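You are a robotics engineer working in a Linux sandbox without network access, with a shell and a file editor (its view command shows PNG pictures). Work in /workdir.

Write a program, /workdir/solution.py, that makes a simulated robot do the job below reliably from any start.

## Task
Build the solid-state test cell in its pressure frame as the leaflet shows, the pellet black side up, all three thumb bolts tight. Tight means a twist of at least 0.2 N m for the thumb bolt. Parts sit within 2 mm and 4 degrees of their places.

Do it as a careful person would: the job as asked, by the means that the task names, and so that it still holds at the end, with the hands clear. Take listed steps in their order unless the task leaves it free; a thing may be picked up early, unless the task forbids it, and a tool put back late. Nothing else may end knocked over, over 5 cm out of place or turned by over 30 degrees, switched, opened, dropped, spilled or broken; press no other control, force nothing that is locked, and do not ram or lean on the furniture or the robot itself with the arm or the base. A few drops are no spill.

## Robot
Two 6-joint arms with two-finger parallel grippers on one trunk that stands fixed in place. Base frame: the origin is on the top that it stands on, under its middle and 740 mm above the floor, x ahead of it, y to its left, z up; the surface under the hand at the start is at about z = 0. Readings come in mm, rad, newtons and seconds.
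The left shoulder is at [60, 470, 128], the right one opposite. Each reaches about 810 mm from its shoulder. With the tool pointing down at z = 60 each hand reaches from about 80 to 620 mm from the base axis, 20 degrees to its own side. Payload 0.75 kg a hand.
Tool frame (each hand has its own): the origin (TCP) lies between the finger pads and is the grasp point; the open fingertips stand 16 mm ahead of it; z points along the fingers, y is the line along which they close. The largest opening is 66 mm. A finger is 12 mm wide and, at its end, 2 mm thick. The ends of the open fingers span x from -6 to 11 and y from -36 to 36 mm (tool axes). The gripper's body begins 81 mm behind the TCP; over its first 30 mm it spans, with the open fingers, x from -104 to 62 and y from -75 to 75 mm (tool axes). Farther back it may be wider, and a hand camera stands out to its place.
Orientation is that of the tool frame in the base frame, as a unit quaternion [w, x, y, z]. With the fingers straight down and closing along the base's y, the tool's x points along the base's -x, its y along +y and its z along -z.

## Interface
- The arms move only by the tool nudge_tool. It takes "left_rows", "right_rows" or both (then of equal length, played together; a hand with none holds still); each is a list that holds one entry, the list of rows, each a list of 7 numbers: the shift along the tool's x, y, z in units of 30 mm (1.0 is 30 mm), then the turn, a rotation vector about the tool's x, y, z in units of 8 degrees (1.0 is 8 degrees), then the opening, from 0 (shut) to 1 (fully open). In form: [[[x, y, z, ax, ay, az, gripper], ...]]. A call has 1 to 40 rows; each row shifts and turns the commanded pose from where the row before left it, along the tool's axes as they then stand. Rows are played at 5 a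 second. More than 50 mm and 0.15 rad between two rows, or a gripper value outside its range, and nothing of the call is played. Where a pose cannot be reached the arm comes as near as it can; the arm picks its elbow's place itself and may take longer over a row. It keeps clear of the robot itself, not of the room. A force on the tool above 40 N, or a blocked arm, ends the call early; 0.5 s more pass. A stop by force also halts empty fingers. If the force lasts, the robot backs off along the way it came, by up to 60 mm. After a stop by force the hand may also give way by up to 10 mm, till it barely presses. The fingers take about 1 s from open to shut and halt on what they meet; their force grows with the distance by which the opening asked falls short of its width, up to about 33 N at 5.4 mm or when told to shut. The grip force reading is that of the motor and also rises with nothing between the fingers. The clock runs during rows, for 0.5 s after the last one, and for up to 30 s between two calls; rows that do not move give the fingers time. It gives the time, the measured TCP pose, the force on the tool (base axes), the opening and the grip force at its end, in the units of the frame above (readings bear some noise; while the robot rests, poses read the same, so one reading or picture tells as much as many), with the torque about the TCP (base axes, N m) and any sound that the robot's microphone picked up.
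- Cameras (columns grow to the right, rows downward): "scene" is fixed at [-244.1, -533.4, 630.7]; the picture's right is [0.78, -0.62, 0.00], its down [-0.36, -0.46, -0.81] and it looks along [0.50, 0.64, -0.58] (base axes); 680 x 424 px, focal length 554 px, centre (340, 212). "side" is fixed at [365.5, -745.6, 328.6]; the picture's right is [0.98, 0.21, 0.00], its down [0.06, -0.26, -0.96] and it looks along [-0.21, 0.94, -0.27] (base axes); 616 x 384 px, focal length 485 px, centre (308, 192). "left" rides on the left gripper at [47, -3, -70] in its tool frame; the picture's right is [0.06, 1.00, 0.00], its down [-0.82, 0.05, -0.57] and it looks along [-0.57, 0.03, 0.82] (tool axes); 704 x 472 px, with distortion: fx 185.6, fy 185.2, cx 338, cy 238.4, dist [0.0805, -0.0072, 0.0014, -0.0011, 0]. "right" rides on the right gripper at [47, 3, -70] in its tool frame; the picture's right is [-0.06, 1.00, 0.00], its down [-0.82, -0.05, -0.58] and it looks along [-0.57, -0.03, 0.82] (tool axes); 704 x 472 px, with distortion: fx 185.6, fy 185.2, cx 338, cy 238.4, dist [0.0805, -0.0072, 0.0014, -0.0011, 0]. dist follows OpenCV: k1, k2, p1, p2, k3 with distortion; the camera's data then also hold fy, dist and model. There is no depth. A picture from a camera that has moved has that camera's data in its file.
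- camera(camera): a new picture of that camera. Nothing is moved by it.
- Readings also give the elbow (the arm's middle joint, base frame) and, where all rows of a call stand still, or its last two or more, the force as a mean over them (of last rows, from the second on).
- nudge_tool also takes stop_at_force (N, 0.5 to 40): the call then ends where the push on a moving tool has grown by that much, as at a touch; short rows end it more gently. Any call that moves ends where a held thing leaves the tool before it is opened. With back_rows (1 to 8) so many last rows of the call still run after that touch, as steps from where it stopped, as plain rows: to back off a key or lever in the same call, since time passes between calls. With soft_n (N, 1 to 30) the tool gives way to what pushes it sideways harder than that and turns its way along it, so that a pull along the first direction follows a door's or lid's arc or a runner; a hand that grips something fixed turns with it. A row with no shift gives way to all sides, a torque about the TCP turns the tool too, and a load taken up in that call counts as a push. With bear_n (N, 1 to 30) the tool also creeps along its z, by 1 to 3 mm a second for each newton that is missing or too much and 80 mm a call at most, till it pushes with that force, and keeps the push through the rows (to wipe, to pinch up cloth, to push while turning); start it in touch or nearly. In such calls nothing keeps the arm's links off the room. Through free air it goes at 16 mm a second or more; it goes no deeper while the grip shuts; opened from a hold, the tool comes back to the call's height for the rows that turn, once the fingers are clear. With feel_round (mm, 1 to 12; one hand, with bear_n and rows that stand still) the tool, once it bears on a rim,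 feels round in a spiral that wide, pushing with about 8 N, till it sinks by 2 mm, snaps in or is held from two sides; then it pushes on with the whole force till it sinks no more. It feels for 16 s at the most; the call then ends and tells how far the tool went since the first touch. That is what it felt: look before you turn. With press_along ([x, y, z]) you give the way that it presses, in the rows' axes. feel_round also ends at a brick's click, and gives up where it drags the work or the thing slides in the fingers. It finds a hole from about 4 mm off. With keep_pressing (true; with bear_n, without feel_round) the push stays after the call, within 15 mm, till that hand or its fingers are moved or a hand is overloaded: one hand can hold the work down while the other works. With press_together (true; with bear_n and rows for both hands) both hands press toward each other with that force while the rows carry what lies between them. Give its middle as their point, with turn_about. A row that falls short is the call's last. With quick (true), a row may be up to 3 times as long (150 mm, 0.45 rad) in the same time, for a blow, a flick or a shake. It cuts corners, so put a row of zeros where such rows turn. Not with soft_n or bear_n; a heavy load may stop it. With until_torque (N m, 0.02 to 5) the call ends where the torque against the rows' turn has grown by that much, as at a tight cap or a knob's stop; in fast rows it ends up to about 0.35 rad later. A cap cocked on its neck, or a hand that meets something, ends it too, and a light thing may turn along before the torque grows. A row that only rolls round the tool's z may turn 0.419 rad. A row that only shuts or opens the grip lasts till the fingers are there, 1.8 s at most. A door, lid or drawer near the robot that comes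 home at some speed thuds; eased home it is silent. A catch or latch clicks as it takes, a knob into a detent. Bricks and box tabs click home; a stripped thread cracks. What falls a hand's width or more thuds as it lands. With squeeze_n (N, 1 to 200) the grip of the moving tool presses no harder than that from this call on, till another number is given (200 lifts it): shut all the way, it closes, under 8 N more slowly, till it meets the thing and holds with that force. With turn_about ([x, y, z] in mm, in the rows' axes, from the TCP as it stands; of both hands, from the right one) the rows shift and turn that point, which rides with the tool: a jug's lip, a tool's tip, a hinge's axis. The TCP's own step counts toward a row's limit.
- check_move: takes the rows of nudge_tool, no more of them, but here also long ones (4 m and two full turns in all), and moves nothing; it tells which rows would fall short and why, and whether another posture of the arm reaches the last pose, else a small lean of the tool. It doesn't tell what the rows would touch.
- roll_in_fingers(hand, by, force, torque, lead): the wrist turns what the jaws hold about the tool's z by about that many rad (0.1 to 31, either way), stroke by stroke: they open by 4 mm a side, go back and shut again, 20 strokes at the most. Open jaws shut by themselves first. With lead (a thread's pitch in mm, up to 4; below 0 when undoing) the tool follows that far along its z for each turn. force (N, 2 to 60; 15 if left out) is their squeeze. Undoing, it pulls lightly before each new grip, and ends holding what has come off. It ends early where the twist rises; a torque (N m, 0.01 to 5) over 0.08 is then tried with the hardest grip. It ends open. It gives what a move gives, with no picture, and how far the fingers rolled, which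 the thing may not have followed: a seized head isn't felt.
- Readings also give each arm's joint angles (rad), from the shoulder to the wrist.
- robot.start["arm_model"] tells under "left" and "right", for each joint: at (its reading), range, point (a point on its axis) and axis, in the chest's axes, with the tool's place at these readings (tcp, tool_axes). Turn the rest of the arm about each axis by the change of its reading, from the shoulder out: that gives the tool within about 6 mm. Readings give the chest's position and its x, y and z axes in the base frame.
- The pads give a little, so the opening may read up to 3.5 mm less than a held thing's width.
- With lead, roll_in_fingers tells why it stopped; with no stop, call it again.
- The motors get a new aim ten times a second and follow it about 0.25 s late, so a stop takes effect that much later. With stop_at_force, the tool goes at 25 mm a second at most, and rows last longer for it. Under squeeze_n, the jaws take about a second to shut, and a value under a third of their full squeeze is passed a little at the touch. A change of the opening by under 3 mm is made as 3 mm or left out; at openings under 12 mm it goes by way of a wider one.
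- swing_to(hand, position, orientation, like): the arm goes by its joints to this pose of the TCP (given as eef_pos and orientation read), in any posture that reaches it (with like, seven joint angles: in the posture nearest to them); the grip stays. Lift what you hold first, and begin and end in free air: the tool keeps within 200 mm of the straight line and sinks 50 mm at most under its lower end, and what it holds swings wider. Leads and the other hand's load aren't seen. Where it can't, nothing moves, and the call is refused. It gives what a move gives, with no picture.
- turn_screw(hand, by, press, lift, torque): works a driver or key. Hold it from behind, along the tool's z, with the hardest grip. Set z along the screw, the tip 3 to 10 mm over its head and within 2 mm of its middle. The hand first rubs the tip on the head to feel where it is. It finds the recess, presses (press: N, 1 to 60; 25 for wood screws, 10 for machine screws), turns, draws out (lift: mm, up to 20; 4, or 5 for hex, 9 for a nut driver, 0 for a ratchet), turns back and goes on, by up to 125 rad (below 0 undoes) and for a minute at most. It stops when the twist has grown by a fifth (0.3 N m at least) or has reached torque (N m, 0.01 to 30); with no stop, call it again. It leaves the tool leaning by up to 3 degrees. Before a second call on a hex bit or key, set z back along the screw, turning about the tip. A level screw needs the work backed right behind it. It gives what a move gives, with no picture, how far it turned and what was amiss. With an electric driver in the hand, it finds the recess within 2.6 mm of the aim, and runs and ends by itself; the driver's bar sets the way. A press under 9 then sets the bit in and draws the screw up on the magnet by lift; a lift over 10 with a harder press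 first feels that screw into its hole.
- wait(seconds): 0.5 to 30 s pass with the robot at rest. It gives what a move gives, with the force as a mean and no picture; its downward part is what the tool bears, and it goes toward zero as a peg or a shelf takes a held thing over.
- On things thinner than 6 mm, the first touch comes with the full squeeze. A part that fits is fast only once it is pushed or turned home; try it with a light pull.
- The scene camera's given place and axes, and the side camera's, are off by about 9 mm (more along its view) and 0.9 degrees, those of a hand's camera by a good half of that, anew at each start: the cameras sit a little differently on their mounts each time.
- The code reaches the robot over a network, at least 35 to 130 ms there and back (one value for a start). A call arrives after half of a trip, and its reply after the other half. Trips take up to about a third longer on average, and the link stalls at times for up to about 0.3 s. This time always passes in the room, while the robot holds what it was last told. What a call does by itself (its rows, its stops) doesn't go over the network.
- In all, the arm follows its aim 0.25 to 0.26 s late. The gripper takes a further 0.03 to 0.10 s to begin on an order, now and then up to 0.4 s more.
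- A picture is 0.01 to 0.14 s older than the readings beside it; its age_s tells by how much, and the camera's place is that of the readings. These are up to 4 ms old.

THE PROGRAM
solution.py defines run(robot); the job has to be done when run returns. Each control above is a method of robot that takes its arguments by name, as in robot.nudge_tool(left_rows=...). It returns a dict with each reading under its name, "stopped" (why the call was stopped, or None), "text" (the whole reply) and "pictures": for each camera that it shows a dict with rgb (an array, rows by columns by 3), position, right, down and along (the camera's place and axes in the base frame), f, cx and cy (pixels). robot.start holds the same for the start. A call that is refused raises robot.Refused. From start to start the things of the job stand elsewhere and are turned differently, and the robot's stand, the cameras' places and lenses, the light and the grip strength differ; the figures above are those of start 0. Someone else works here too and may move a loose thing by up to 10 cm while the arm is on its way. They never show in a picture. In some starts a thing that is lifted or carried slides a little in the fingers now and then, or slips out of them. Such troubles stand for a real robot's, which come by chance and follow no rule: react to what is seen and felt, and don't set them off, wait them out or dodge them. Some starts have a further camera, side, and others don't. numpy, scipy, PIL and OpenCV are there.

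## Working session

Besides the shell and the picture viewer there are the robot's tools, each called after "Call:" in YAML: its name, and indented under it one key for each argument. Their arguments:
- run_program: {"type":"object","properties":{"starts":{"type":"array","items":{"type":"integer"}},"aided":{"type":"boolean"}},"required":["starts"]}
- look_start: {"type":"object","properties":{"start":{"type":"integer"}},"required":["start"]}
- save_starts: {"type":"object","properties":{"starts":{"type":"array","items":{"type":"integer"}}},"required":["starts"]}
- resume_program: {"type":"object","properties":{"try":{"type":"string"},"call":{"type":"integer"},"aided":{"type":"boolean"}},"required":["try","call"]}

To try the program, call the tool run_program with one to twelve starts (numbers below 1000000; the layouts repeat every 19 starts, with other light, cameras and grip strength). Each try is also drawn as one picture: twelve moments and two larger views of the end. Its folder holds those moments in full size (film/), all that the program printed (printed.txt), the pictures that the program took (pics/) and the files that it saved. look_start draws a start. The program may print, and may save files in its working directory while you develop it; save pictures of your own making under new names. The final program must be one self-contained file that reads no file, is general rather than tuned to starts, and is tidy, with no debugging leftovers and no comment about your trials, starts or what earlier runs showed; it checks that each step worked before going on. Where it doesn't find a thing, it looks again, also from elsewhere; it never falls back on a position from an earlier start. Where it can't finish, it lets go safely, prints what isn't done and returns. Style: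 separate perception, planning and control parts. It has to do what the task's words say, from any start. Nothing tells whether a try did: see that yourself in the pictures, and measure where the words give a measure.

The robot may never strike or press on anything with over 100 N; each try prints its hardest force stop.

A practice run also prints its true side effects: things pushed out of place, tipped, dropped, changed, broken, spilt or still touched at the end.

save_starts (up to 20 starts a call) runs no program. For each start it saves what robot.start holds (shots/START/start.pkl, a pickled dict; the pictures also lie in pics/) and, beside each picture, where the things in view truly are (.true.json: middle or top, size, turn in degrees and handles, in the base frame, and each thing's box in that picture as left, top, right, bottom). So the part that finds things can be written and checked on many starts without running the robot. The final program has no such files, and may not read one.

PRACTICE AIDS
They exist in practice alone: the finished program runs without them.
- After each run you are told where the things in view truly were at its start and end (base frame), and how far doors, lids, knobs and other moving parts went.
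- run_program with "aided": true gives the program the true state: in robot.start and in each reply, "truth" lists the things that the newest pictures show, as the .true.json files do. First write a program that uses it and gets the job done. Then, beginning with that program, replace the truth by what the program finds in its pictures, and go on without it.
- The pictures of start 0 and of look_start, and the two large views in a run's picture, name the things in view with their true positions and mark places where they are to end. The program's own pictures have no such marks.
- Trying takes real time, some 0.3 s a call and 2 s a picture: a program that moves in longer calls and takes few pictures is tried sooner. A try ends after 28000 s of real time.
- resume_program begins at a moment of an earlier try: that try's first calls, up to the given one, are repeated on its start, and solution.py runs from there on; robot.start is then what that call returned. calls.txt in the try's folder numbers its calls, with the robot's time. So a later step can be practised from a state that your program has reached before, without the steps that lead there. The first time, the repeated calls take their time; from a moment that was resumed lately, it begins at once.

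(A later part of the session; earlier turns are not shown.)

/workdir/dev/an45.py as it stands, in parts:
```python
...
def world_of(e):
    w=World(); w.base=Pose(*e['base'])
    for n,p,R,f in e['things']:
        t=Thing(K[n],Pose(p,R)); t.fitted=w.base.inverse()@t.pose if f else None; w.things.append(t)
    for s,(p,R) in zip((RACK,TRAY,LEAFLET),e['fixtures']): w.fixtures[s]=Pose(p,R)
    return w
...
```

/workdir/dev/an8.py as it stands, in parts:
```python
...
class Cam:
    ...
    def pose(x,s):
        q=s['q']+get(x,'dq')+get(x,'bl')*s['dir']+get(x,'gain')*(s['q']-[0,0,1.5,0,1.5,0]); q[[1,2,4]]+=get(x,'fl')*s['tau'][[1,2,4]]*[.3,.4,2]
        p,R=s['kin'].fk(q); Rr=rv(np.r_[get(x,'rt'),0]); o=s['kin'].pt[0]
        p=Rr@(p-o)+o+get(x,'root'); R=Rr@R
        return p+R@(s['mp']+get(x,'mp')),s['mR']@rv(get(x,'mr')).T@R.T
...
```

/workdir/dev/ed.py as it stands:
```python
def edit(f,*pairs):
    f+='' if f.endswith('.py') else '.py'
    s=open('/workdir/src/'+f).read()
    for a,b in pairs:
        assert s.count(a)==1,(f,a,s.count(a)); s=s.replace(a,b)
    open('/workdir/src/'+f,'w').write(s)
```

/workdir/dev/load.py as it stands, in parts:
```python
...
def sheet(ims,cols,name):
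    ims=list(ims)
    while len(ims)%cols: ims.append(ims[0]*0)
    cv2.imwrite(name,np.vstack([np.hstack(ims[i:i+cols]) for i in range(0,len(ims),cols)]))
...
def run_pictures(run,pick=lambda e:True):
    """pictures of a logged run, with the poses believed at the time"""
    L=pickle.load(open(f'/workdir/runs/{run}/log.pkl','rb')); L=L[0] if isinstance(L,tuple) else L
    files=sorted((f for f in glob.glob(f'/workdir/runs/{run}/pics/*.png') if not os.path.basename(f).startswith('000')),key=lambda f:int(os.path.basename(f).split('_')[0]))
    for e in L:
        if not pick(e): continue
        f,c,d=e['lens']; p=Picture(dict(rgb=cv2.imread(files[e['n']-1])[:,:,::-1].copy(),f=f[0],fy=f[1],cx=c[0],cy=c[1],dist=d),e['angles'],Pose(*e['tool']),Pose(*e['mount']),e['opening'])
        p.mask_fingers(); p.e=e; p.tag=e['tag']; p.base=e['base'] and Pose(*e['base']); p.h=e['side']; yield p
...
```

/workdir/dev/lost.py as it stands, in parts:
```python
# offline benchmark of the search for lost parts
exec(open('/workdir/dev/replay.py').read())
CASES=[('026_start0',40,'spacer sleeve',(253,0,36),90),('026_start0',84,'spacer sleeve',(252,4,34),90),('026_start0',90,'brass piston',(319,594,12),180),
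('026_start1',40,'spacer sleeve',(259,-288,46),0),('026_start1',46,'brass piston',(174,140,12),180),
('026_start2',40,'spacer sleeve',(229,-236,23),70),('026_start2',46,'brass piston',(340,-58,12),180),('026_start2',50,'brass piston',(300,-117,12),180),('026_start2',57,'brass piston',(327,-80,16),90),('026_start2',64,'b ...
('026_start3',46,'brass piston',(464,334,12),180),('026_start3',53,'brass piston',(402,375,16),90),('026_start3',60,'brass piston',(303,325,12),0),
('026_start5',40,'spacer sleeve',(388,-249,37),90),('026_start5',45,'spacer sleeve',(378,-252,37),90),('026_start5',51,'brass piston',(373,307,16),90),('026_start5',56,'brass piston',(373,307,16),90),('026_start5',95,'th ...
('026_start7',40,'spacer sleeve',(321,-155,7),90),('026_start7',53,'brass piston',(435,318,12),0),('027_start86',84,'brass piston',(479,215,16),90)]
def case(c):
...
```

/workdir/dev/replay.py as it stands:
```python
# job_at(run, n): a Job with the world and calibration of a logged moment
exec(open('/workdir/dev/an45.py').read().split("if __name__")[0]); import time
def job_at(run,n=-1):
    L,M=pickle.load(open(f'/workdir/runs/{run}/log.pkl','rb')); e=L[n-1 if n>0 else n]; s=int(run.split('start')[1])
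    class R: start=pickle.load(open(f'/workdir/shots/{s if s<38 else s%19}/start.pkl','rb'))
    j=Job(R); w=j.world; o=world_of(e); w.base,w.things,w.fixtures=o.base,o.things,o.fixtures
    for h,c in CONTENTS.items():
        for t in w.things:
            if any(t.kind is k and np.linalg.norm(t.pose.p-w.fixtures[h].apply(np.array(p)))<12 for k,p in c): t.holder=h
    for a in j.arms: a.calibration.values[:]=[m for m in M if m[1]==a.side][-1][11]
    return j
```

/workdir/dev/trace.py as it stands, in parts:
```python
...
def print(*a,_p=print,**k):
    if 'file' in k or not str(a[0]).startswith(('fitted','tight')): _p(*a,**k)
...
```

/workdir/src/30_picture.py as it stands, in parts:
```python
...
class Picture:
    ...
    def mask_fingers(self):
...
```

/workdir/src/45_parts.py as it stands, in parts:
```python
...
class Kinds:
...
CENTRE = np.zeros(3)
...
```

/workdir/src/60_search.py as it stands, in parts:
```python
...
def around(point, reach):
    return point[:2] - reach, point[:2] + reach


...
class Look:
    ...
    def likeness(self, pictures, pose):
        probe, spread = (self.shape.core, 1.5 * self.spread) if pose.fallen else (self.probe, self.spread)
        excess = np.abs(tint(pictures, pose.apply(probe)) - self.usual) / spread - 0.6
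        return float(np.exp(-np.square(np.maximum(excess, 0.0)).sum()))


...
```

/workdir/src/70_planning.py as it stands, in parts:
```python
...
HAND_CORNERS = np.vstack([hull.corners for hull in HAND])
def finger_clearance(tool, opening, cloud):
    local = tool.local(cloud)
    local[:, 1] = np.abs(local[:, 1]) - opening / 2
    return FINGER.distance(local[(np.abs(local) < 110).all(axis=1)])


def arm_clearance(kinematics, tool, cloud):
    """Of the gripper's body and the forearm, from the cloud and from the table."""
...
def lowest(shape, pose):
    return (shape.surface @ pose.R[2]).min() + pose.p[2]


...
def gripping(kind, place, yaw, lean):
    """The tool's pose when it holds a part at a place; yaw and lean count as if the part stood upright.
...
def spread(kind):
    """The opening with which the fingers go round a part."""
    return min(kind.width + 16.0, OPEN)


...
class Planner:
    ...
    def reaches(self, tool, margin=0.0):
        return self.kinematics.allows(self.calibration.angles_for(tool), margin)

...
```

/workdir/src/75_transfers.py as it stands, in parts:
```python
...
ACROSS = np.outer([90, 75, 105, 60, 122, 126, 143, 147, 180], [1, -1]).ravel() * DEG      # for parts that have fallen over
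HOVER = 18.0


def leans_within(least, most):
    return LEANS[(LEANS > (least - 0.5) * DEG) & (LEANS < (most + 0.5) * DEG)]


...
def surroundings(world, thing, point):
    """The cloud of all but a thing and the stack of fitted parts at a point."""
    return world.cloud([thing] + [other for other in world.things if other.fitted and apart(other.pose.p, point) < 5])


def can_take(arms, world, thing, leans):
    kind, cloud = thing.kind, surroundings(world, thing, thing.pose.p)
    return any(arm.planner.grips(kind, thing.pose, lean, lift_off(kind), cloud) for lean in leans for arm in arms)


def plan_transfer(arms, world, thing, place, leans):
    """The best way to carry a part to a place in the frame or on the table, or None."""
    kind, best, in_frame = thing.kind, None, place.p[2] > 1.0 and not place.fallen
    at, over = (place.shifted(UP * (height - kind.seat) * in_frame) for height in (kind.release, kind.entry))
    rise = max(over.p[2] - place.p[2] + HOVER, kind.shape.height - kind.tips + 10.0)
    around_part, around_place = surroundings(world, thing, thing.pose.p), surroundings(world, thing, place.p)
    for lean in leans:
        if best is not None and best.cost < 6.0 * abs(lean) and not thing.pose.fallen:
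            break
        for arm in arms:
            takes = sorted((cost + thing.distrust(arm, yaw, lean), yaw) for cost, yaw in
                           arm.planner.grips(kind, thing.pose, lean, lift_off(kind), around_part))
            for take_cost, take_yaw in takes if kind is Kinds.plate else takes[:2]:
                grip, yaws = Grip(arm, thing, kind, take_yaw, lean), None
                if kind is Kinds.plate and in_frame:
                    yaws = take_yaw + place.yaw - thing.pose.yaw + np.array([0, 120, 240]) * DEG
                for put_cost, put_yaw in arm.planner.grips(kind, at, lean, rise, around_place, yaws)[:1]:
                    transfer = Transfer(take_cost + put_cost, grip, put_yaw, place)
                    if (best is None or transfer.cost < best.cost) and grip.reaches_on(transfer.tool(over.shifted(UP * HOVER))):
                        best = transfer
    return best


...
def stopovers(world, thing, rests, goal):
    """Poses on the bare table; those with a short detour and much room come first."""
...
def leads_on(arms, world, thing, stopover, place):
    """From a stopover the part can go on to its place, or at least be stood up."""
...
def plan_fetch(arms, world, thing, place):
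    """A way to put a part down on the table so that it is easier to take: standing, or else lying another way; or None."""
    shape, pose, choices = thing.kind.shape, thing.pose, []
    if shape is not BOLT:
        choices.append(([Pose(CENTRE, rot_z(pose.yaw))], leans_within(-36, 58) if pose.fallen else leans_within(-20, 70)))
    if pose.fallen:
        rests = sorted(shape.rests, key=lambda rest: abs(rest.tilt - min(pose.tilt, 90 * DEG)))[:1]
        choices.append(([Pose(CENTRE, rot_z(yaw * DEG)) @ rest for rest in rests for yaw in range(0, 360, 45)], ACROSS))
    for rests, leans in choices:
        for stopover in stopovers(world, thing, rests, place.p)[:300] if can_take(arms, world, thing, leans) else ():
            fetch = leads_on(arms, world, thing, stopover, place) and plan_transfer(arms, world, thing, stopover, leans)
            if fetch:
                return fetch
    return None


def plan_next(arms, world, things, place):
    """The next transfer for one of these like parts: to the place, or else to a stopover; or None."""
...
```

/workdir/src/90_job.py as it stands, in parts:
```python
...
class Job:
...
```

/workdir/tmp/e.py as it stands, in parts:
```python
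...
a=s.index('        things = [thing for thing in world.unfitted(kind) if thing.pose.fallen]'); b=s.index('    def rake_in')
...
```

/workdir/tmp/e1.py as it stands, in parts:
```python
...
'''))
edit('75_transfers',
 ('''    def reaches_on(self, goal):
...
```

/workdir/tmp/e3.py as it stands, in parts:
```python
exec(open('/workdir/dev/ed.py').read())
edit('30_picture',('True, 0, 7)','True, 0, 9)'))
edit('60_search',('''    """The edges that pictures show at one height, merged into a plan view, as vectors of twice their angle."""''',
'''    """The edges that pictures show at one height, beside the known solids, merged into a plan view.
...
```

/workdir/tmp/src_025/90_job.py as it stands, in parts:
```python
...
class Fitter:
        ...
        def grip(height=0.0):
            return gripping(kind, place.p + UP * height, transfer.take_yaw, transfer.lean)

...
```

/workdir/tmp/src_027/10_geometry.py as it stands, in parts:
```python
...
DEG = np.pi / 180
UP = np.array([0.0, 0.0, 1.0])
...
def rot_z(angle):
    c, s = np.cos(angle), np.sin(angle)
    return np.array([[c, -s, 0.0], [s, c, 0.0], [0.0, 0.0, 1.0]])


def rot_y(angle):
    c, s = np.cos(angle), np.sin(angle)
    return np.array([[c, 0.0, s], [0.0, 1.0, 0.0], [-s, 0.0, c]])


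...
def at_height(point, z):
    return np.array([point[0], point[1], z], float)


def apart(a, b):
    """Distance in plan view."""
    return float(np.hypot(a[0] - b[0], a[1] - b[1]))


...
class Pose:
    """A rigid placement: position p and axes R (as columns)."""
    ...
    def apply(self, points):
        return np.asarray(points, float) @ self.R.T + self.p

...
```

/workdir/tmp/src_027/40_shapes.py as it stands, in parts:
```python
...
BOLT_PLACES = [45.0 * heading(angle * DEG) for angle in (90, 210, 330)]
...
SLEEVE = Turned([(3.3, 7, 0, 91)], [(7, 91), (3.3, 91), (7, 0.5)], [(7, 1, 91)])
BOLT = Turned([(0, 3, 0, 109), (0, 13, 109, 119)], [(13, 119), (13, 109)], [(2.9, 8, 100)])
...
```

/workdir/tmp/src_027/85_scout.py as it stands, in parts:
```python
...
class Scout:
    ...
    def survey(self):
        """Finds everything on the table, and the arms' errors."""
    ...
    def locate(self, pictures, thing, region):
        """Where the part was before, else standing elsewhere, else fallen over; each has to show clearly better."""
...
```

View /workdir/tmp/z.png

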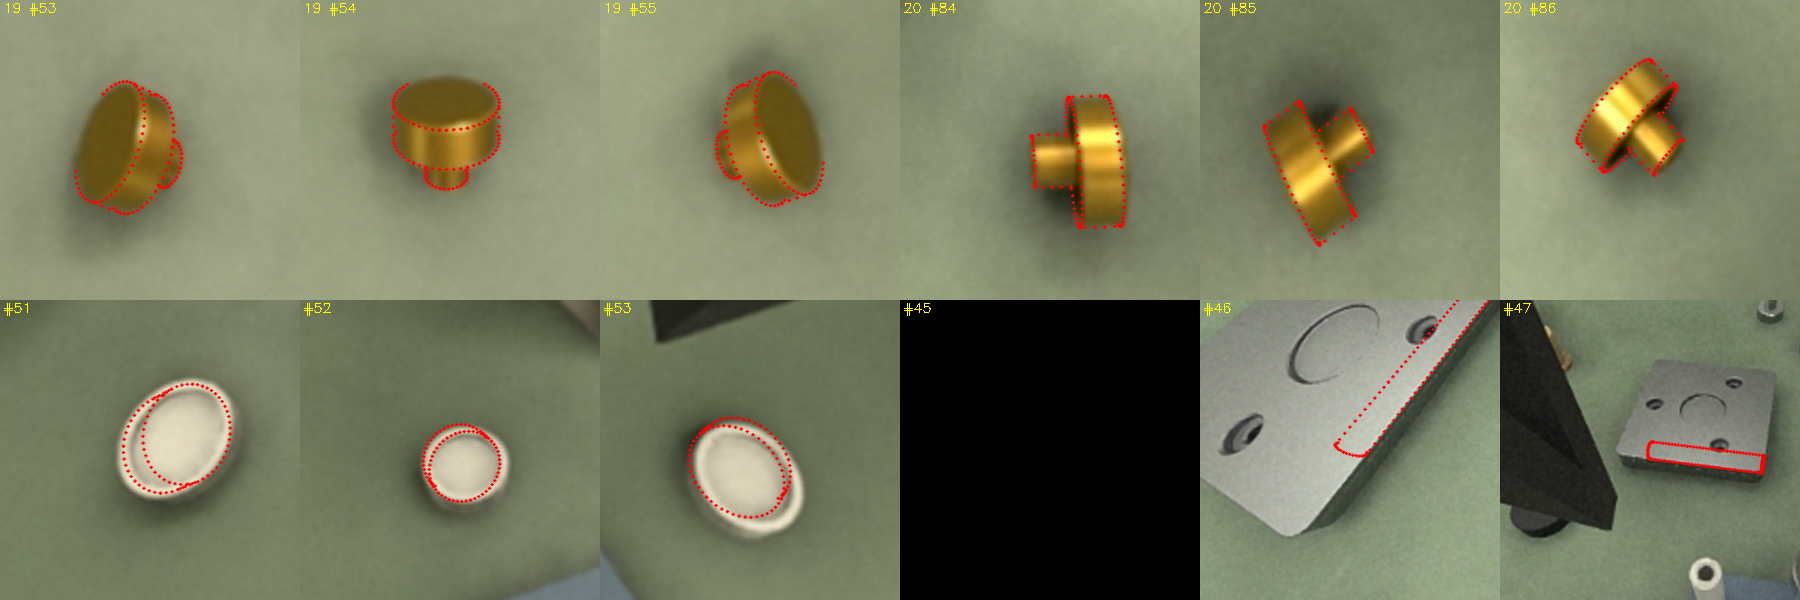

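```bash
cd /workdir; cat > tmp/e4.py <<'EOF'
exec(open('/workdir/dev/ed.py').read())
edit('60_search',('(self.shape.core, 1.5 * self.spread)','(self.shape.core, self.spread * [1.5, 1.1, 1.1])'))
EOF
python3 tmp/e4.py; sed -i "s/(435,318,12),0)/(435,318,12),52)/" dev/lost.py; cat > tmp/b4.py <<'EOF'
__name__='x'; exec(open('/workdir/dev/lost.py').read())
for i in (0,1,5,13,14,17,18,15,19,20):
    c=CASES[i]; j,th,P,near=case(c); ok=j.scout.locate(P,th,around(near,150.)); w=j.world; k=th.kind
    place=w.base@Pose(at_height(BOLT_PLACES[0] if k.shape.height>50 else CENTRE,k.seat))
    for flip in range(1+(k is Kinds.sleeve)):
        t=time.time(); p=plan_next(j.arms,w,[th],place)
        print(i,k.name,flip,th.pose.p,p and (p.grip.arm.side,round(p.grip.lean/DEG),p.place.p,round(p.place.tilt/DEG)),'%.1fs'%(time.time()-t),flush=True)
        th.pose=th.pose@Pose(UP*k.shape.height,rot_y(np.pi))
EOF
python3 tmp/b4.py
```

```text
0 spacer sleeve 0 [255.2  -47.04  34.  ] ('left', 50, array([244.09, 149.38,  15.5 ]), 0) 0.7s
0 spacer sleeve 1 [253.56  43.95  34.  ] ('left', -126, array([355. ,  54.5,   7. ]), 90) 1.5s
1 spacer sleeve 0 [255.38  46.48  34.  ] ('left', -126, array([355. ,  54.5,   7. ]), 90) 1.5s
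1 spacer sleeve 1 [249.88 -44.35  34.  ] ('left', 50, array([244.09, 149.38,  15.5 ]), 0) 0.6s
5 spacer sleeve 0 [ 186.37 -215.03    7.  ] None 0.1s
5 spacer sleeve 1 [ 266.97 -257.28    7.  ] ('right', -75, array([ 205. , -204.5,    7. ]), 90) 3.3s
13 spacer sleeve 0 [ 378.95 -205.79   34.  ] ('right', -20, array([234.09, -39.95,  15.5 ]), 0) 0.2s
13 spacer sleeve 1 [ 413.69 -289.9    34.  ] None 0.2s
14 spacer sleeve 0 [ 375.61 -206.48   34.  ] None 0.2s
14 spacer sleeve 1 [ 397.48 -294.81   34.  ] None 0.2s
17 thumb bolt 0 [ 415.45 -237.89    2.99] None 0.1s
18 spacer sleeve 0 [ 370.08 -157.77    7.  ] ('right', 50, array([272.31,  59.04,  15.5 ]), 0) 0.2s
18 spacer sleeve 1 [ 279.17 -153.62    7.  ] ('right', 122, array([ 312.17, -182.17,    7.  ]), 90) 20.6s
15 brass piston 0 [375.29 298.27  16.  ] ('left', 54, array([380., 350.,   0.]), 0) 4.8s
19 brass piston 0 [429.68 321.09   5.1 ] ('left', 20, array([286.58,  16.37,  71.  ]), 0) 6.8s
20 brass piston 0 [484.88 216.49  16.  ] ('left', 58, array([380., 350.,   0.]), 0) 16.5s
```

```bash
cd /workdir; cat > tmp/e5.py <<'EOF'
exec(open('/workdir/dev/ed.py').read())
edit('75_transfers',('''def can_take(arms, world, thing, leans):
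    kind, cloud = thing.kind, surroundings(world, thing, thing.pose.p)''','''def can_take(arms, world, thing, leans, kind=None):
    kind, cloud = kind or thing.kind, surroundings(world, thing, thing.pose.p)'''),
('''def plan_transfer(arms, world, thing, place, leans):''','''def plan_transfer(arms, world, thing, place, leans, kind=None):'''),
('''    kind, best, in_frame = thing.kind, None,''','''    kind, best, in_frame = kind or thing.kind, None,'''),
('''        choices.append(([Pose(CENTRE, rot_z(pose.yaw))], leans_within(-36, 58) if pose.fallen else leans_within(-20, 70)))
''','''        choices.append(([Pose(CENTRE, rot_z(pose.yaw))], leans_within(-36, 58) if pose.fallen else leans_within(-20, 70), None))
'''),
('''        rests = sorted(shape.rests, key=lambda rest: abs(rest.tilt - min(pose.tilt, 90 * DEG)))[:1]
        choices.append(([Pose(CENTRE, rot_z(yaw * DEG)) @ rest for rest in rests for yaw in range(0, 360, 45)], ACROSS))
    for rests, leans in choices:
        for stopover in stopovers(world, thing, rests, place.p)[:300] if can_take(arms, world, thing, leans) else ():
            fetch = leads_on(arms, world, thing, stopover, place) and plan_transfer(arms, world, thing, stopover, leans)
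''','''        rest = min(shape.rests, key=lambda rest: abs(rest.tilt - min(pose.tilt, 90 * DEG)))
        lying = [Pose(CENTRE, rot_z(yaw * DEG)) @ rest for yaw in range(0, 360, 45)]
        choices += [(lying, ACROSS, kind) for kind in [None] + OTHER_HOLDS.get(shape, [])]
    for rests, leans, kind in choices:
        for stopover in stopovers(world, thing, rests, place.p)[:300] if can_take(arms, world, thing, leans, kind) else ():
            fetch = leads_on(arms, world, thing, stopover, place) and plan_transfer(arms, world, thing, stopover, leans, kind)
'''),
('''HOVER = 18.0
''','''OTHER_HOLDS = {SLEEVE: [replace(Kinds.sleeve, tips=tips) for tips in (45.0, 25.0, 8.0)],
               BOLT: [replace(Kinds.bolt, tips=tips, width=6.0) for tips in (88.0, 65.0)]}
HOVER = 18.0
'''))
EOF
python3 tmp/e5.py; sed -i 's/for flip in range(1+(k is Kinds.sleeve))/for flip in (0,)/; s/p.grip.arm.side,/p.grip.arm.side,p.grip.kind.tips,/; s/for i in (0,1,5,13,14,17,18,15,19,20)/for i in (5,14,17)/' tmp/b4.py; python3 tmp/b4.py
```

```text
5 spacer sleeve 0 [ 186.37 -215.03    7.  ] ('right', 45.0, -105, array([ 180. , -179.5,    7. ]), 90) 1.2s
14 spacer sleeve 0 [ 375.61 -206.48   34.  ] None 0.3s
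17 thumb bolt 0 [ 415.45 -237.89    2.99] None 0.2s
```

```bash
cd /workdir; cat > tmp/b5.py <<'EOF'
__name__='x'; exec(open('/workdir/dev/lost.py').read())
for i in (14,17):
    c=CASES[i]; j,th,P,near=case(c); ok=j.scout.locate(P,th,around(near,150.)); w=j.world; k=th.kind
    print(th.pose.p,th.pose.apply(UP*k.shape.height),[(p.p,round(p.yaw/DEG)) for p in w.fixtures.values()])
    cloud=surroundings(w,th,th.pose.p); a=j.arms[1]; floor=lowest(k.shape,th.pose)
    for kind in [k]+OTHER_HOLDS[k.shape]:
        out=[]
        for lean in ACROSS:
            for yaw in th.pose.yaw+np.array([0,np.pi]):
                tool=gripping(kind,th.pose,yaw,lean)
                if tool.apply(HAND_CORNERS)[:,2].min()<5 or not a.planner.reaches(tool,.012): continue
                out.append('%d:%.0f/%.0f'%(lean/DEG,finger_clearance(tool,spread(kind),cloud[np.abs(cloud[:,2]-floor)>.6]),arm_clearance(a.kinematics,tool,cloud)))
        print(kind.tips,out)
EOF
python3 tmp/b5.py
```

```text
[ 375.61 -206.48   34.  ] [ 397.48 -294.81   34.  ] [(array([ 401.23, -231.07,    0.  ]), -69), (array([369.66, 194.06,   0.  ]), -97), (array([521.87, -69.29,   0.  ]), 7)]
72.0 ['90:-2/-4', '-90:-2/-5', '75:-2/-6', '-75:-2/-6', '105:-2/-11', '-105:-2/-12', '59:-2/4', '-59:-2/-0', '121:-5/-14', '-121:-5/-16', '126:-5/-14', '-126:-5/-18', '143:-5/-23', '147:-5/-21']
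45.0 ['90:-2/-4', '-90:-5/-5', '75:-1/-12', '-75:-1/-11', '105:-5/-10', '-105:-5/-10', '59:-2/-14', '-59:-2/-14', '121:-5/-13', '-121:-5/-13', '126:-5/-13', '-126:-5/-13', '143:-2/-14', '147:-2/-14']
25.0 ['90:-5/-4', '-90:-5/-5', '75:-4/-12', '-75:-5/-11', '105:-5/-9', '-105:-4/-12', '59:1/-14', '-59:1/-14', '121:-4/-14', '-121:-9/-14', '126:-8/-14', '-126:-10/-14', '143:-12/-8', '147:-12/-3']
8.0 ['90:-5/-4', '-90:-4/-5', '75:-5/-9', '-75:-5/-9', '105:-5/-11', '-105:-9/-12', '59:-5/-13', '-59:-5/-13', '121:-12/-14', '-121:-12/-14', '126:-12/-14', '-126:-12/-13', '143:-12/2', '147:-12/4']
[ 415.45 -237.89    2.99] [ 524.63 -283.97   13.86] [(array([ 401.23, -231.07,    0.  ]), -69), (array([369.66, 194.06,   0.  ]), -97), (array([521.87, -69.29,   0.  ]), 7)]
110.5 ['90:13/3', '-90:12/-17', '75:5/4', '-75:9/-4', '105:11/-8', '-105:11/-17', '59:-7/-12', '-59:-2/-9', '121:10/-26', '-121:8/-28', '126:9/-28', '-126:5/-24', '143:-4/-27']
88.0 ['90:15/-4', '-90:13/-17', '75:21/-0', '-75:20/-9', '105:5/-12', '-105:0/-16', '59:10/-1', '-59:16/2', '121:-7/-17', '-121:-7/-15', '126:-7/-17', '-126:-8/-20', '143:-8/-32']
65.0 ['90:-2/-8', '-90:-6/-16', '75:2/-7', '-75:1/-14', '105:-8/-13', '-105:-9/-14', '59:5/1', '-59:6/-2', '121:-9/-16', '-121:-9/-14', '126:-9/-16', '-126:-9/-20']
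```

```bash
cd /workdir; cat src/50_calibration.py | sed -n 1,60p; cat > dev/resurvey.py <<'EOF'
# replays the survey of logged runs with the present code
exec(open('/workdir/dev/replay.py').read())
for run in sys.argv[1:]:
    L=pickle.load(open(f'/workdir/runs/{run}/log.pkl','rb'))[0]; n=[e['n'] for e in L if e['tag'].startswith('sight')][0]
    old=world_of(L[n-1]); s=int(run.split('start')[1])
    class R: start=pickle.load(open(f'/workdir/shots/{s if s<38 else s%19}/start.pkl','rb'))
    j=Job(R); P=list(run_pictures(run,lambda e:e['n']<n)); t=time.time()
    for a in j.arms:
        a.calibration.nominal_mount=[p for p in P if p.h==a.side][0].mount
        def look(a=a):
            p=P.pop(0); assert p.h==a.side; p.tool,p.mount=a.calibration.tool(p.angles),a.calibration.mount; p.mask_fingers(); return p
        a.look=look; a.set_fingers=lambda o:None
    def visit(arm,tools):
        out=[]
        while P and P[0].h==arm.side and len(out)<len(tools) and (not out or (P[0].e['base'] is None)==(out[0].e['base'] is None)): out.append(arm.look())
        return out
    j.scout.visit=visit; S=[]
    _s=search
    def search(p,shape,*a,**k):
        r=_s(p,shape,*a,**k); S.append(round(r.support,2)); return r
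    try: j.scout.survey()
    except Exception as e: print(run,'EXC',repr(e))
    search=_s; w=j.world
    d=[min([apart(t.pose.p,o.pose.p) for t in w.things if t.kind is o.kind],default=999) for o in old.things]
    print(run,len(w.things),len(w.fixtures),'max diff %.1f'%max(d),S,len(P),'%.0fs'%(time.time()-t),flush=True)
EOF
(python3 dev/resurvey.py 027_start76 027_start77 027_start80 027_start81 027_start83 027_start85 025_start57 025_start58 025_start59 025_start60 > tmp/o1.txt 2>&1 &  python3 dev/resurvey.py 027_start86 027_start87 027_start88 027_start89 027_start91 027_start93 025_start68 025_start69 025_start72 025_start75 > tmp/o2.txt 2>&1; wait); cat tmp/o1.txt tmp/o2.txt
```

```text
# =====================================================================
# Perception: where the tool and its camera truly are
# =====================================================================

class Calibration:
    """One arm's hidden errors: joint offsets, bending under weight, and the camera's seat on the hand."""

    DOUBT = np.r_[np.full(6, 0.03), 0.002, 0.002, 0.02, 0.02, np.full(3, 5.0), np.full(3, 0.01)]
    USUAL_TORQUE = np.array([0.0, 6.0, 3.4, 0.0, 0.0, 0.0])

    def __init__(self, kinematics, nominal_mount):
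        self.kinematics, self.nominal_mount = kinematics, nominal_mount
        self.values = np.zeros(len(self.DOUBT))
        self.finger_sightings, self.base_sightings = [], []

    def deflection(self, a):
        load = self.kinematics.weight_torque(a) - self.USUAL_TORQUE
        return self.values[:6] + np.r_[0.0, self.values[6:10], 0.0] * load

    def tool(self, a):
        return self.kinematics.forward(a + self.deflection(a))

    def angles_for(self, pose):
        """The joint readings at which the tool truly has this pose."""
        a = self.kinematics.inverse(pose)
        return a - self.deflection(a - self.values[:6])

    @property
    def mount(self):
        return self.nominal_mount.varied(self.values[10:])

    def note_fingers(self, picture, fit):
        turn = np.kron(np.eye(2), picture.tool.R)
        doubt = np.linalg.inv(turn.T @ fit.information @ turn) * 4 + np.diag(np.square([0.15] * 3 + [0.002] * 3))
        self.finger_sightings.append((picture.camera.inverse() @ fit.pose, np.linalg.cholesky(np.linalg.inv(doubt)).T))

    def note_base(self, picture, fit):
        doubt = np.linalg.inv(fit.information + 1e-6 * np.eye(6)) + reading_doubt(picture, fit.pose.p)
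        self.base_sightings.append((picture.angles, picture.camera.inverse() @ fit.pose,
                                    np.linalg.cholesky(np.linalg.inv(doubt)).T))

    def misfits(self, base):
        mount = self.mount
        parts = [weight @ Pose(np.zeros(3)).change_to(mount @ seen) for seen, weight in self.finger_sightings]
        parts += [weight @ base.change_to(self.tool(a) @ mount @ seen) for a, seen, weight in self.base_sightings]
        return [part / (1 + part @ part / 30) ** 0.25 for part in parts] + [self.values / self.DOUBT]


def reading_doubt(picture, point, shift=0.35, turn=0.002):
    """Covariance of a thing's pose that comes from the unknown rest of the camera's own pose."""
    carry = np.eye(6)
    carry[:3, 3:] = np.cross(np.eye(3), point - picture.camera.p).T
    return carry @ np.diag(np.square([shift] * 3 + [turn] * 3)) @ carry.T


def calibrate(calibrations, base):
    """Fits both arms' errors and the base's place on the table to all sightings; returns that place."""
    count = len(Calibration.DOUBT)
027_start76 16 3 max diff 0.2 [0.81, 0.98, 0.7, 0.95, 0.91, 0.85, 0.87, 0.86, 0.82] 0 46s
027_start77 16 3 max diff 0.5 [0.77, 0.97, 0.72, 0.69, 0.93, 0.78, 0.73, 0.85, 0.76] 0 43s
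027_start80 16 3 max diff 0.3 [0.89, 0.97, 0.64, 0.76, 0.95, 0.82, 0.7, 0.84, 0.84] 0 41s
027_start81 16 3 max diff 0.5 [0.8, 0.97, 0.64, 0.78, 0.92, 0.86, 0.9, 0.73, 0.82] 0 41s
027_start83 16 3 max diff 0.4 [0.85, 0.97, 0.7, 0.78, 0.94, 0.92, 0.93, 0.82, 0.85] 0 43s
027_start85 16 3 max diff 0.6 [0.81, 0.97, 0.81, 0.72, 0.89, 0.86, 0.82, 0.86, 0.87] 0 42s
025_start57 16 3 max diff 0.1 [0.83, 0.99, 0.67, 0.96, 0.92, 0.88, 0.92, 0.8, 0.88] 0 44s
025_start58 16 3 max diff 0.4 [0.76, 0.98, 0.72, 0.51, 0.92, 0.81, 0.73, 0.9, 0.75] 0 43s
025_start59 16 3 max diff 0.2 [0.83, 0.93, 0.66, 0.94, 0.87, 0.83, 0.76, 0.75, 0.83] 0 42s
025_start60 16 3 max diff 0.5 [0.78, 0.88, 0.76, 0.85, 0.91, 0.87, 0.8, 0.77, 0.72] 0 43s
027_start86 16 3 max diff 0.2 [0.81, 0.96, 0.67, 0.82, 0.84, 0.87, 0.81, 0.79, 0.83] 0 46s
027_start87 16 3 max diff 0.2 [0.72, 0.97, 0.83, 0.79, 0.93, 0.82, 0.72, 0.89, 0.82] 0 44s
027_start88 16 3 max diff 0.3 [0.84, 0.94, 0.69, 0.74, 0.91, 0.83, 0.66, 0.79, 0.9] 0 41s
027_start89 16 3 max diff 0.9 [0.86, 0.92, 0.74, 0.56, 0.91, 0.71, 0.7, 0.81, 0.74] 0 42s
027_start91 16 3 max diff 0.1 [0.85, 0.98, 0.76, 0.69, 0.96, 0.9, 0.72, 0.83, 0.94] 0 43s
027_start93 15 3 max diff 1.6 [0.81, 0.94, 0.67, 0.9, 0.89, 0.83, 0.34, 0.89, 0.76, 0.22, 0.22] 0 78s
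025_start68 16 3 max diff 0.1 [0.77, 0.95, 0.72, 0.82, 0.92, 0.8, 0.76, 0.86, 0.66] 0 42s
025_start69 16 3 max diff 0.8 [0.84, 0.97, 0.74, 0.68, 0.91, 0.84, 0.67, 0.78, 0.87] 0 42s
025_start72 16 3 max diff 0.3 [0.82, 0.98, 0.78, 0.85, 0.95, 0.88, 0.69, 0.83, 0.93] 0 42s
025_start75 16 3 max diff 0.4 [0.79, 0.9, 0.8, 0.85, 0.92, 0.84, 0.97, 0.79, 0.83] 0 42s
```

```bash
cd /workdir; for r in 027_start93 025_start58 027_start89; do echo == $r; grep -nE "search|stock|survey|leaflet" runs/$r/notes.txt | head -20 | cut -c1-150; done; grep -c . runs/027_start93/notes.txt; grep -E "TAKE|GIVE|RECOVER" runs/027_start93/notes.txt | cut -c1-150
```

```text
== 027_start93
1:  84   search 85 27.0 0.77 [215.54, -209.87, 0.0]
2:  84   search 98 14.0 0.94 [254.77, 252.2, 0.0]
3:  84   leaflet 0.93 [365.7, 32.22, 0.1]
4:  84   search 59 13.6 0.67 [-44.34, -171.19, 0.0]
5:  84   search 20 14 0.9 [105.84, 169.22, 0.0]
6:  84   search 20 14 0.89 [313.43, -77.59, 0.0]
7:  84   search 20 38 0.83 [84.82, 328.27, 0.0]
8:  84   search 16 24 0.33 [280.92, 56.1, 0.0]
9:  84   search 20 24 0.89 [167.54, 127.16, 0.0]
10:  84   search 16 38 0.76 [286.6, -4.34, 0.0]
11:  84 stock 15 3 [4, 3]
12: 182   leaflet 0.95 [365.92, 32.99, 0.11]
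13: 182   search 16 24 0.22 [515.59, -466.04, 0.0]
14: 182 stock 15 3 [6, 6]
15: 276   leaflet 0.81 [369.05, 33.01, 0.18]
16: 276   search 16 24 0.22 [286.0, -449.35, 0.0]
17: 276 stock 15 3 [9, 10]
18: 340 survey [155.05, -13.57, 0.0] -70.67 [10, 16] [[2.82, -0.68, 0.59, -7.28, 1.63, 1.4], [0.46, -0.17, 0.28, -0.87, 0.84, -0.94]]
== 025_start58
1:  84   search 85 27.0 0.76 [218.58, -322.06, 0.0]
2:  84   search 98 12.0 0.98 [288.89, 142.91, 0.0]
3:  84   leaflet 0.7 [427.31, -112.49, 1.26]
4:  84   search 59 13.6 0.72 [-8.36, -274.37, 0.0]
5:  84   search 20 14 0.51 [185.77, 58.79, 0.0]
6:  84   search 20 14 0.92 [298.89, -130.06, 0.0]
7:  84   search 20 38 0.81 [392.62, 236.99, 0.0]
8:  84   search 16 24 0.73 [199.01, 141.99, 0.0]
9:  84   search 20 24 0.9 [21.4, 133.67, 0.0]
10:  84   search 16 38 0.75 [476.26, 178.4, 0.0]
11:  84 stock 16 3 [3, 4]
12: 179 survey [186.11, -65.19, 0.0] -82.01 [9, 11] [[0.86, -0.12, 0.39, -1.0, 1.44, 1.54], [-0.07, -0.2, 0.13, 0.81, -0.3, -0.34]]
106: 570   search 98 12.0 0.06 [96.21, -57.7, 0.0]
107: 570   search 6 6 0.09 [225.32, -131.19, 0.0]
108: 570   search 6 6 0.0 None
109: 570   search 6 6 0.0 None
110: 570   search 6 6 0.0 None
111: 570   search 6 6 0.23 [277.15, 72.36, 12.0]
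112: 570   search 6 6 0.22 [308.53, -121.58, 14.0]
113: 570   search 6 6 0.74 [185.87, -64.03, 81.0]
== 027_start89
1:  87   search 85 27.0 0.87 [317.34, -276.13, 0.0]
2:  87   search 98 14.0 0.92 [325.9, 148.47, 0.0]
3:  87   leaflet 0.74 [414.24, -157.37, 1.15]
4:  87   search 59 13.6 0.74 [153.84, -197.88, 0.0]
5:  87   search 20 14 0.71 [177.77, 86.14, 0.0]
6:  87   search 20 14 0.91 [76.08, 86.53, 0.0]
7:  87   search 20 38 0.71 [204.27, 354.19, 0.0]
8:  87   search 16 24 0.69 [195.2, 285.17, 0.0]
9:  87   search 20 24 0.81 [222.11, 210.3, 0.0]
10:  87   search 16 38 0.8 [23.66, 154.79, 0.0]
11:  87 stock 16 3 [4, 5]
12: 183 survey [193.76, -53.84, 0.0] -5.33 [10, 12] [[-0.03, -0.93, 0.99, -0.51, 0.18, 1.21], [-1.53, -0.75, 0.53, 4.11, 2.07, -4.73]]
57: 351   search 98 14.0 0.97 [325.12, 144.25, 0.0]
180
 340 TAKE white cup left -16 [106.66, 170.82, 0.0] 0
 390 TAKE steel piston right -8 [288.92, -2.29, 0.0] 0
 445 TAKE lower seal ring left 16 [265.66, 187.47, 22.0] 0
 515 TAKE cell body left -16 [84.88, 329.76, 0.0] 0
 573 TAKE steel jacket left -16 [168.9, 128.94, 0.0] 0
 634 TAKE pellet left 0 [251.68, 277.08, 22.0] 0
 691 TAKE pellet right 12 [204.1, 125.91, 0.0] 0
 816 RECOVER the right hand is held back by something
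 825 RECOVER a pose is out of the right arm's reach
 831 RECOVER a pose is out of the right arm's reach
 836 RECOVER a pose is out of the right arm's reach
 842 RECOVER a pose is out of the right arm's reach
 847 RECOVER a pose is out of the right arm's reach
 853 RECOVER a pose is out of the right arm's reach
 858 GIVE UP a pose is out of the right arm's reach
```

```bash
cd /workdir; python3 - <<'EOF'
import json,glob
for f in glob.glob('shots/17/pics/*scene*.true.json')+glob.glob('shots/17/*scene*.true.json'):
    for t in json.load(open(f)): print(t['name'],t.get('centre'),t.get('yaw'))
EOF
ls shots/17 shots/17/pics; ls runs/027_start93
```

```text
shots/17:
pics
start.pkl

shots/17/pics:
000_left.json
000_left.png
000_left.true.json
000_right.json
000_right.png
000_right.true.json
000_scene.json
000_scene.png
000_scene.true.json
000_side.json
000_side.png
000_side.true.json
calls.txt
film
film.png
log.pkl
notes.txt
pics
printed.txt
solution.pyTraceback (most recent call last):
  File "<stdin>", line 3, in <module>
TypeError: string indices must be integers, not 'str'
```

```bash
cd /workdir; python3 - <<'EOF'
import json,glob
for c in ('scene','side'):
  d=json.load(open(f'shots/17/pics/000_{c}.true.json')); print(d.keys())
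  for k,v in d.items():
    if isinstance(v,list):
        for t in v: print(t['name'],t.get('centre') or t.get('middle'))
EOF
cat > tmp/b1.py <<'EOF'
exec(open('/workdir/dev/replay.py').read())
P=list(run_pictures('027_start93',lambda e:3<=e['n']<=24))
ims=[cv2.resize(p.rgb[::-1,::-1,::-1],(440,295)) for p in P]
for im,p in zip(ims,P): cv2.putText(im,'%d %s'%(p.e['n'],p.h),(3,12),0,.45,(0,255,255),1)
sheet(ims[2:],4,'/workdir/tmp/z.png')
EOF
python3 tmp/b1.py
```

```text
dict_keys(['time_s', 'things'])
pressure frame base [159.0, -12.0, 11.0]
white insulator cup [112.0, 173.0, 7.0]
steel piston [293.0, -1.0, 19.0]
seal ring [265.0, 234.0, 24.0]
cell body [92.0, 331.0, 19.0]
steel jacket [174.0, 131.0, 12.0]
cell pellet [258.0, 277.0, 25.0]
seal ring [272.0, 188.0, 24.0]
brass piston [287.0, 60.0, 12.0]
black insulator cap [319.0, -74.0, 7.0]
pressure plate [-27.0, -166.0, 14.0]
spacer sleeve [182.0, -165.0, 54.0]
spacer sleeve [198.0, -215.0, 54.0]
spacer sleeve [213.0, -264.0, 54.0]
thumb bolt [227.0, -152.0, 63.0]
thumb bolt [245.0, -202.0, 63.0]
dict_keys(['time_s', 'things'])
pressure frame base [159.0, -12.0, 11.0]
white insulator cup [112.0, 173.0, 7.0]
steel piston [293.0, -1.0, 19.0]
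seal ring [265.0, 234.0, 24.0]
cell body [92.0, 331.0, 19.0]
steel jacket [174.0, 131.0, 12.0]
cell pellet [258.0, 277.0, 25.0]
seal ring [272.0, 188.0, 24.0]
brass piston [287.0, 60.0, 12.0]
black insulator cap [319.0, -74.0, 7.0]
pressure plate [-27.0, -166.0, 14.0]
spacer sleeve [182.0, -165.0, 54.0]
spacer sleeve [198.0, -215.0, 54.0]
spacer sleeve [213.0, -264.0, 54.0]
thumb bolt [227.0, -152.0, 63.0]
thumb bolt [245.0, -202.0, 63.0]
```

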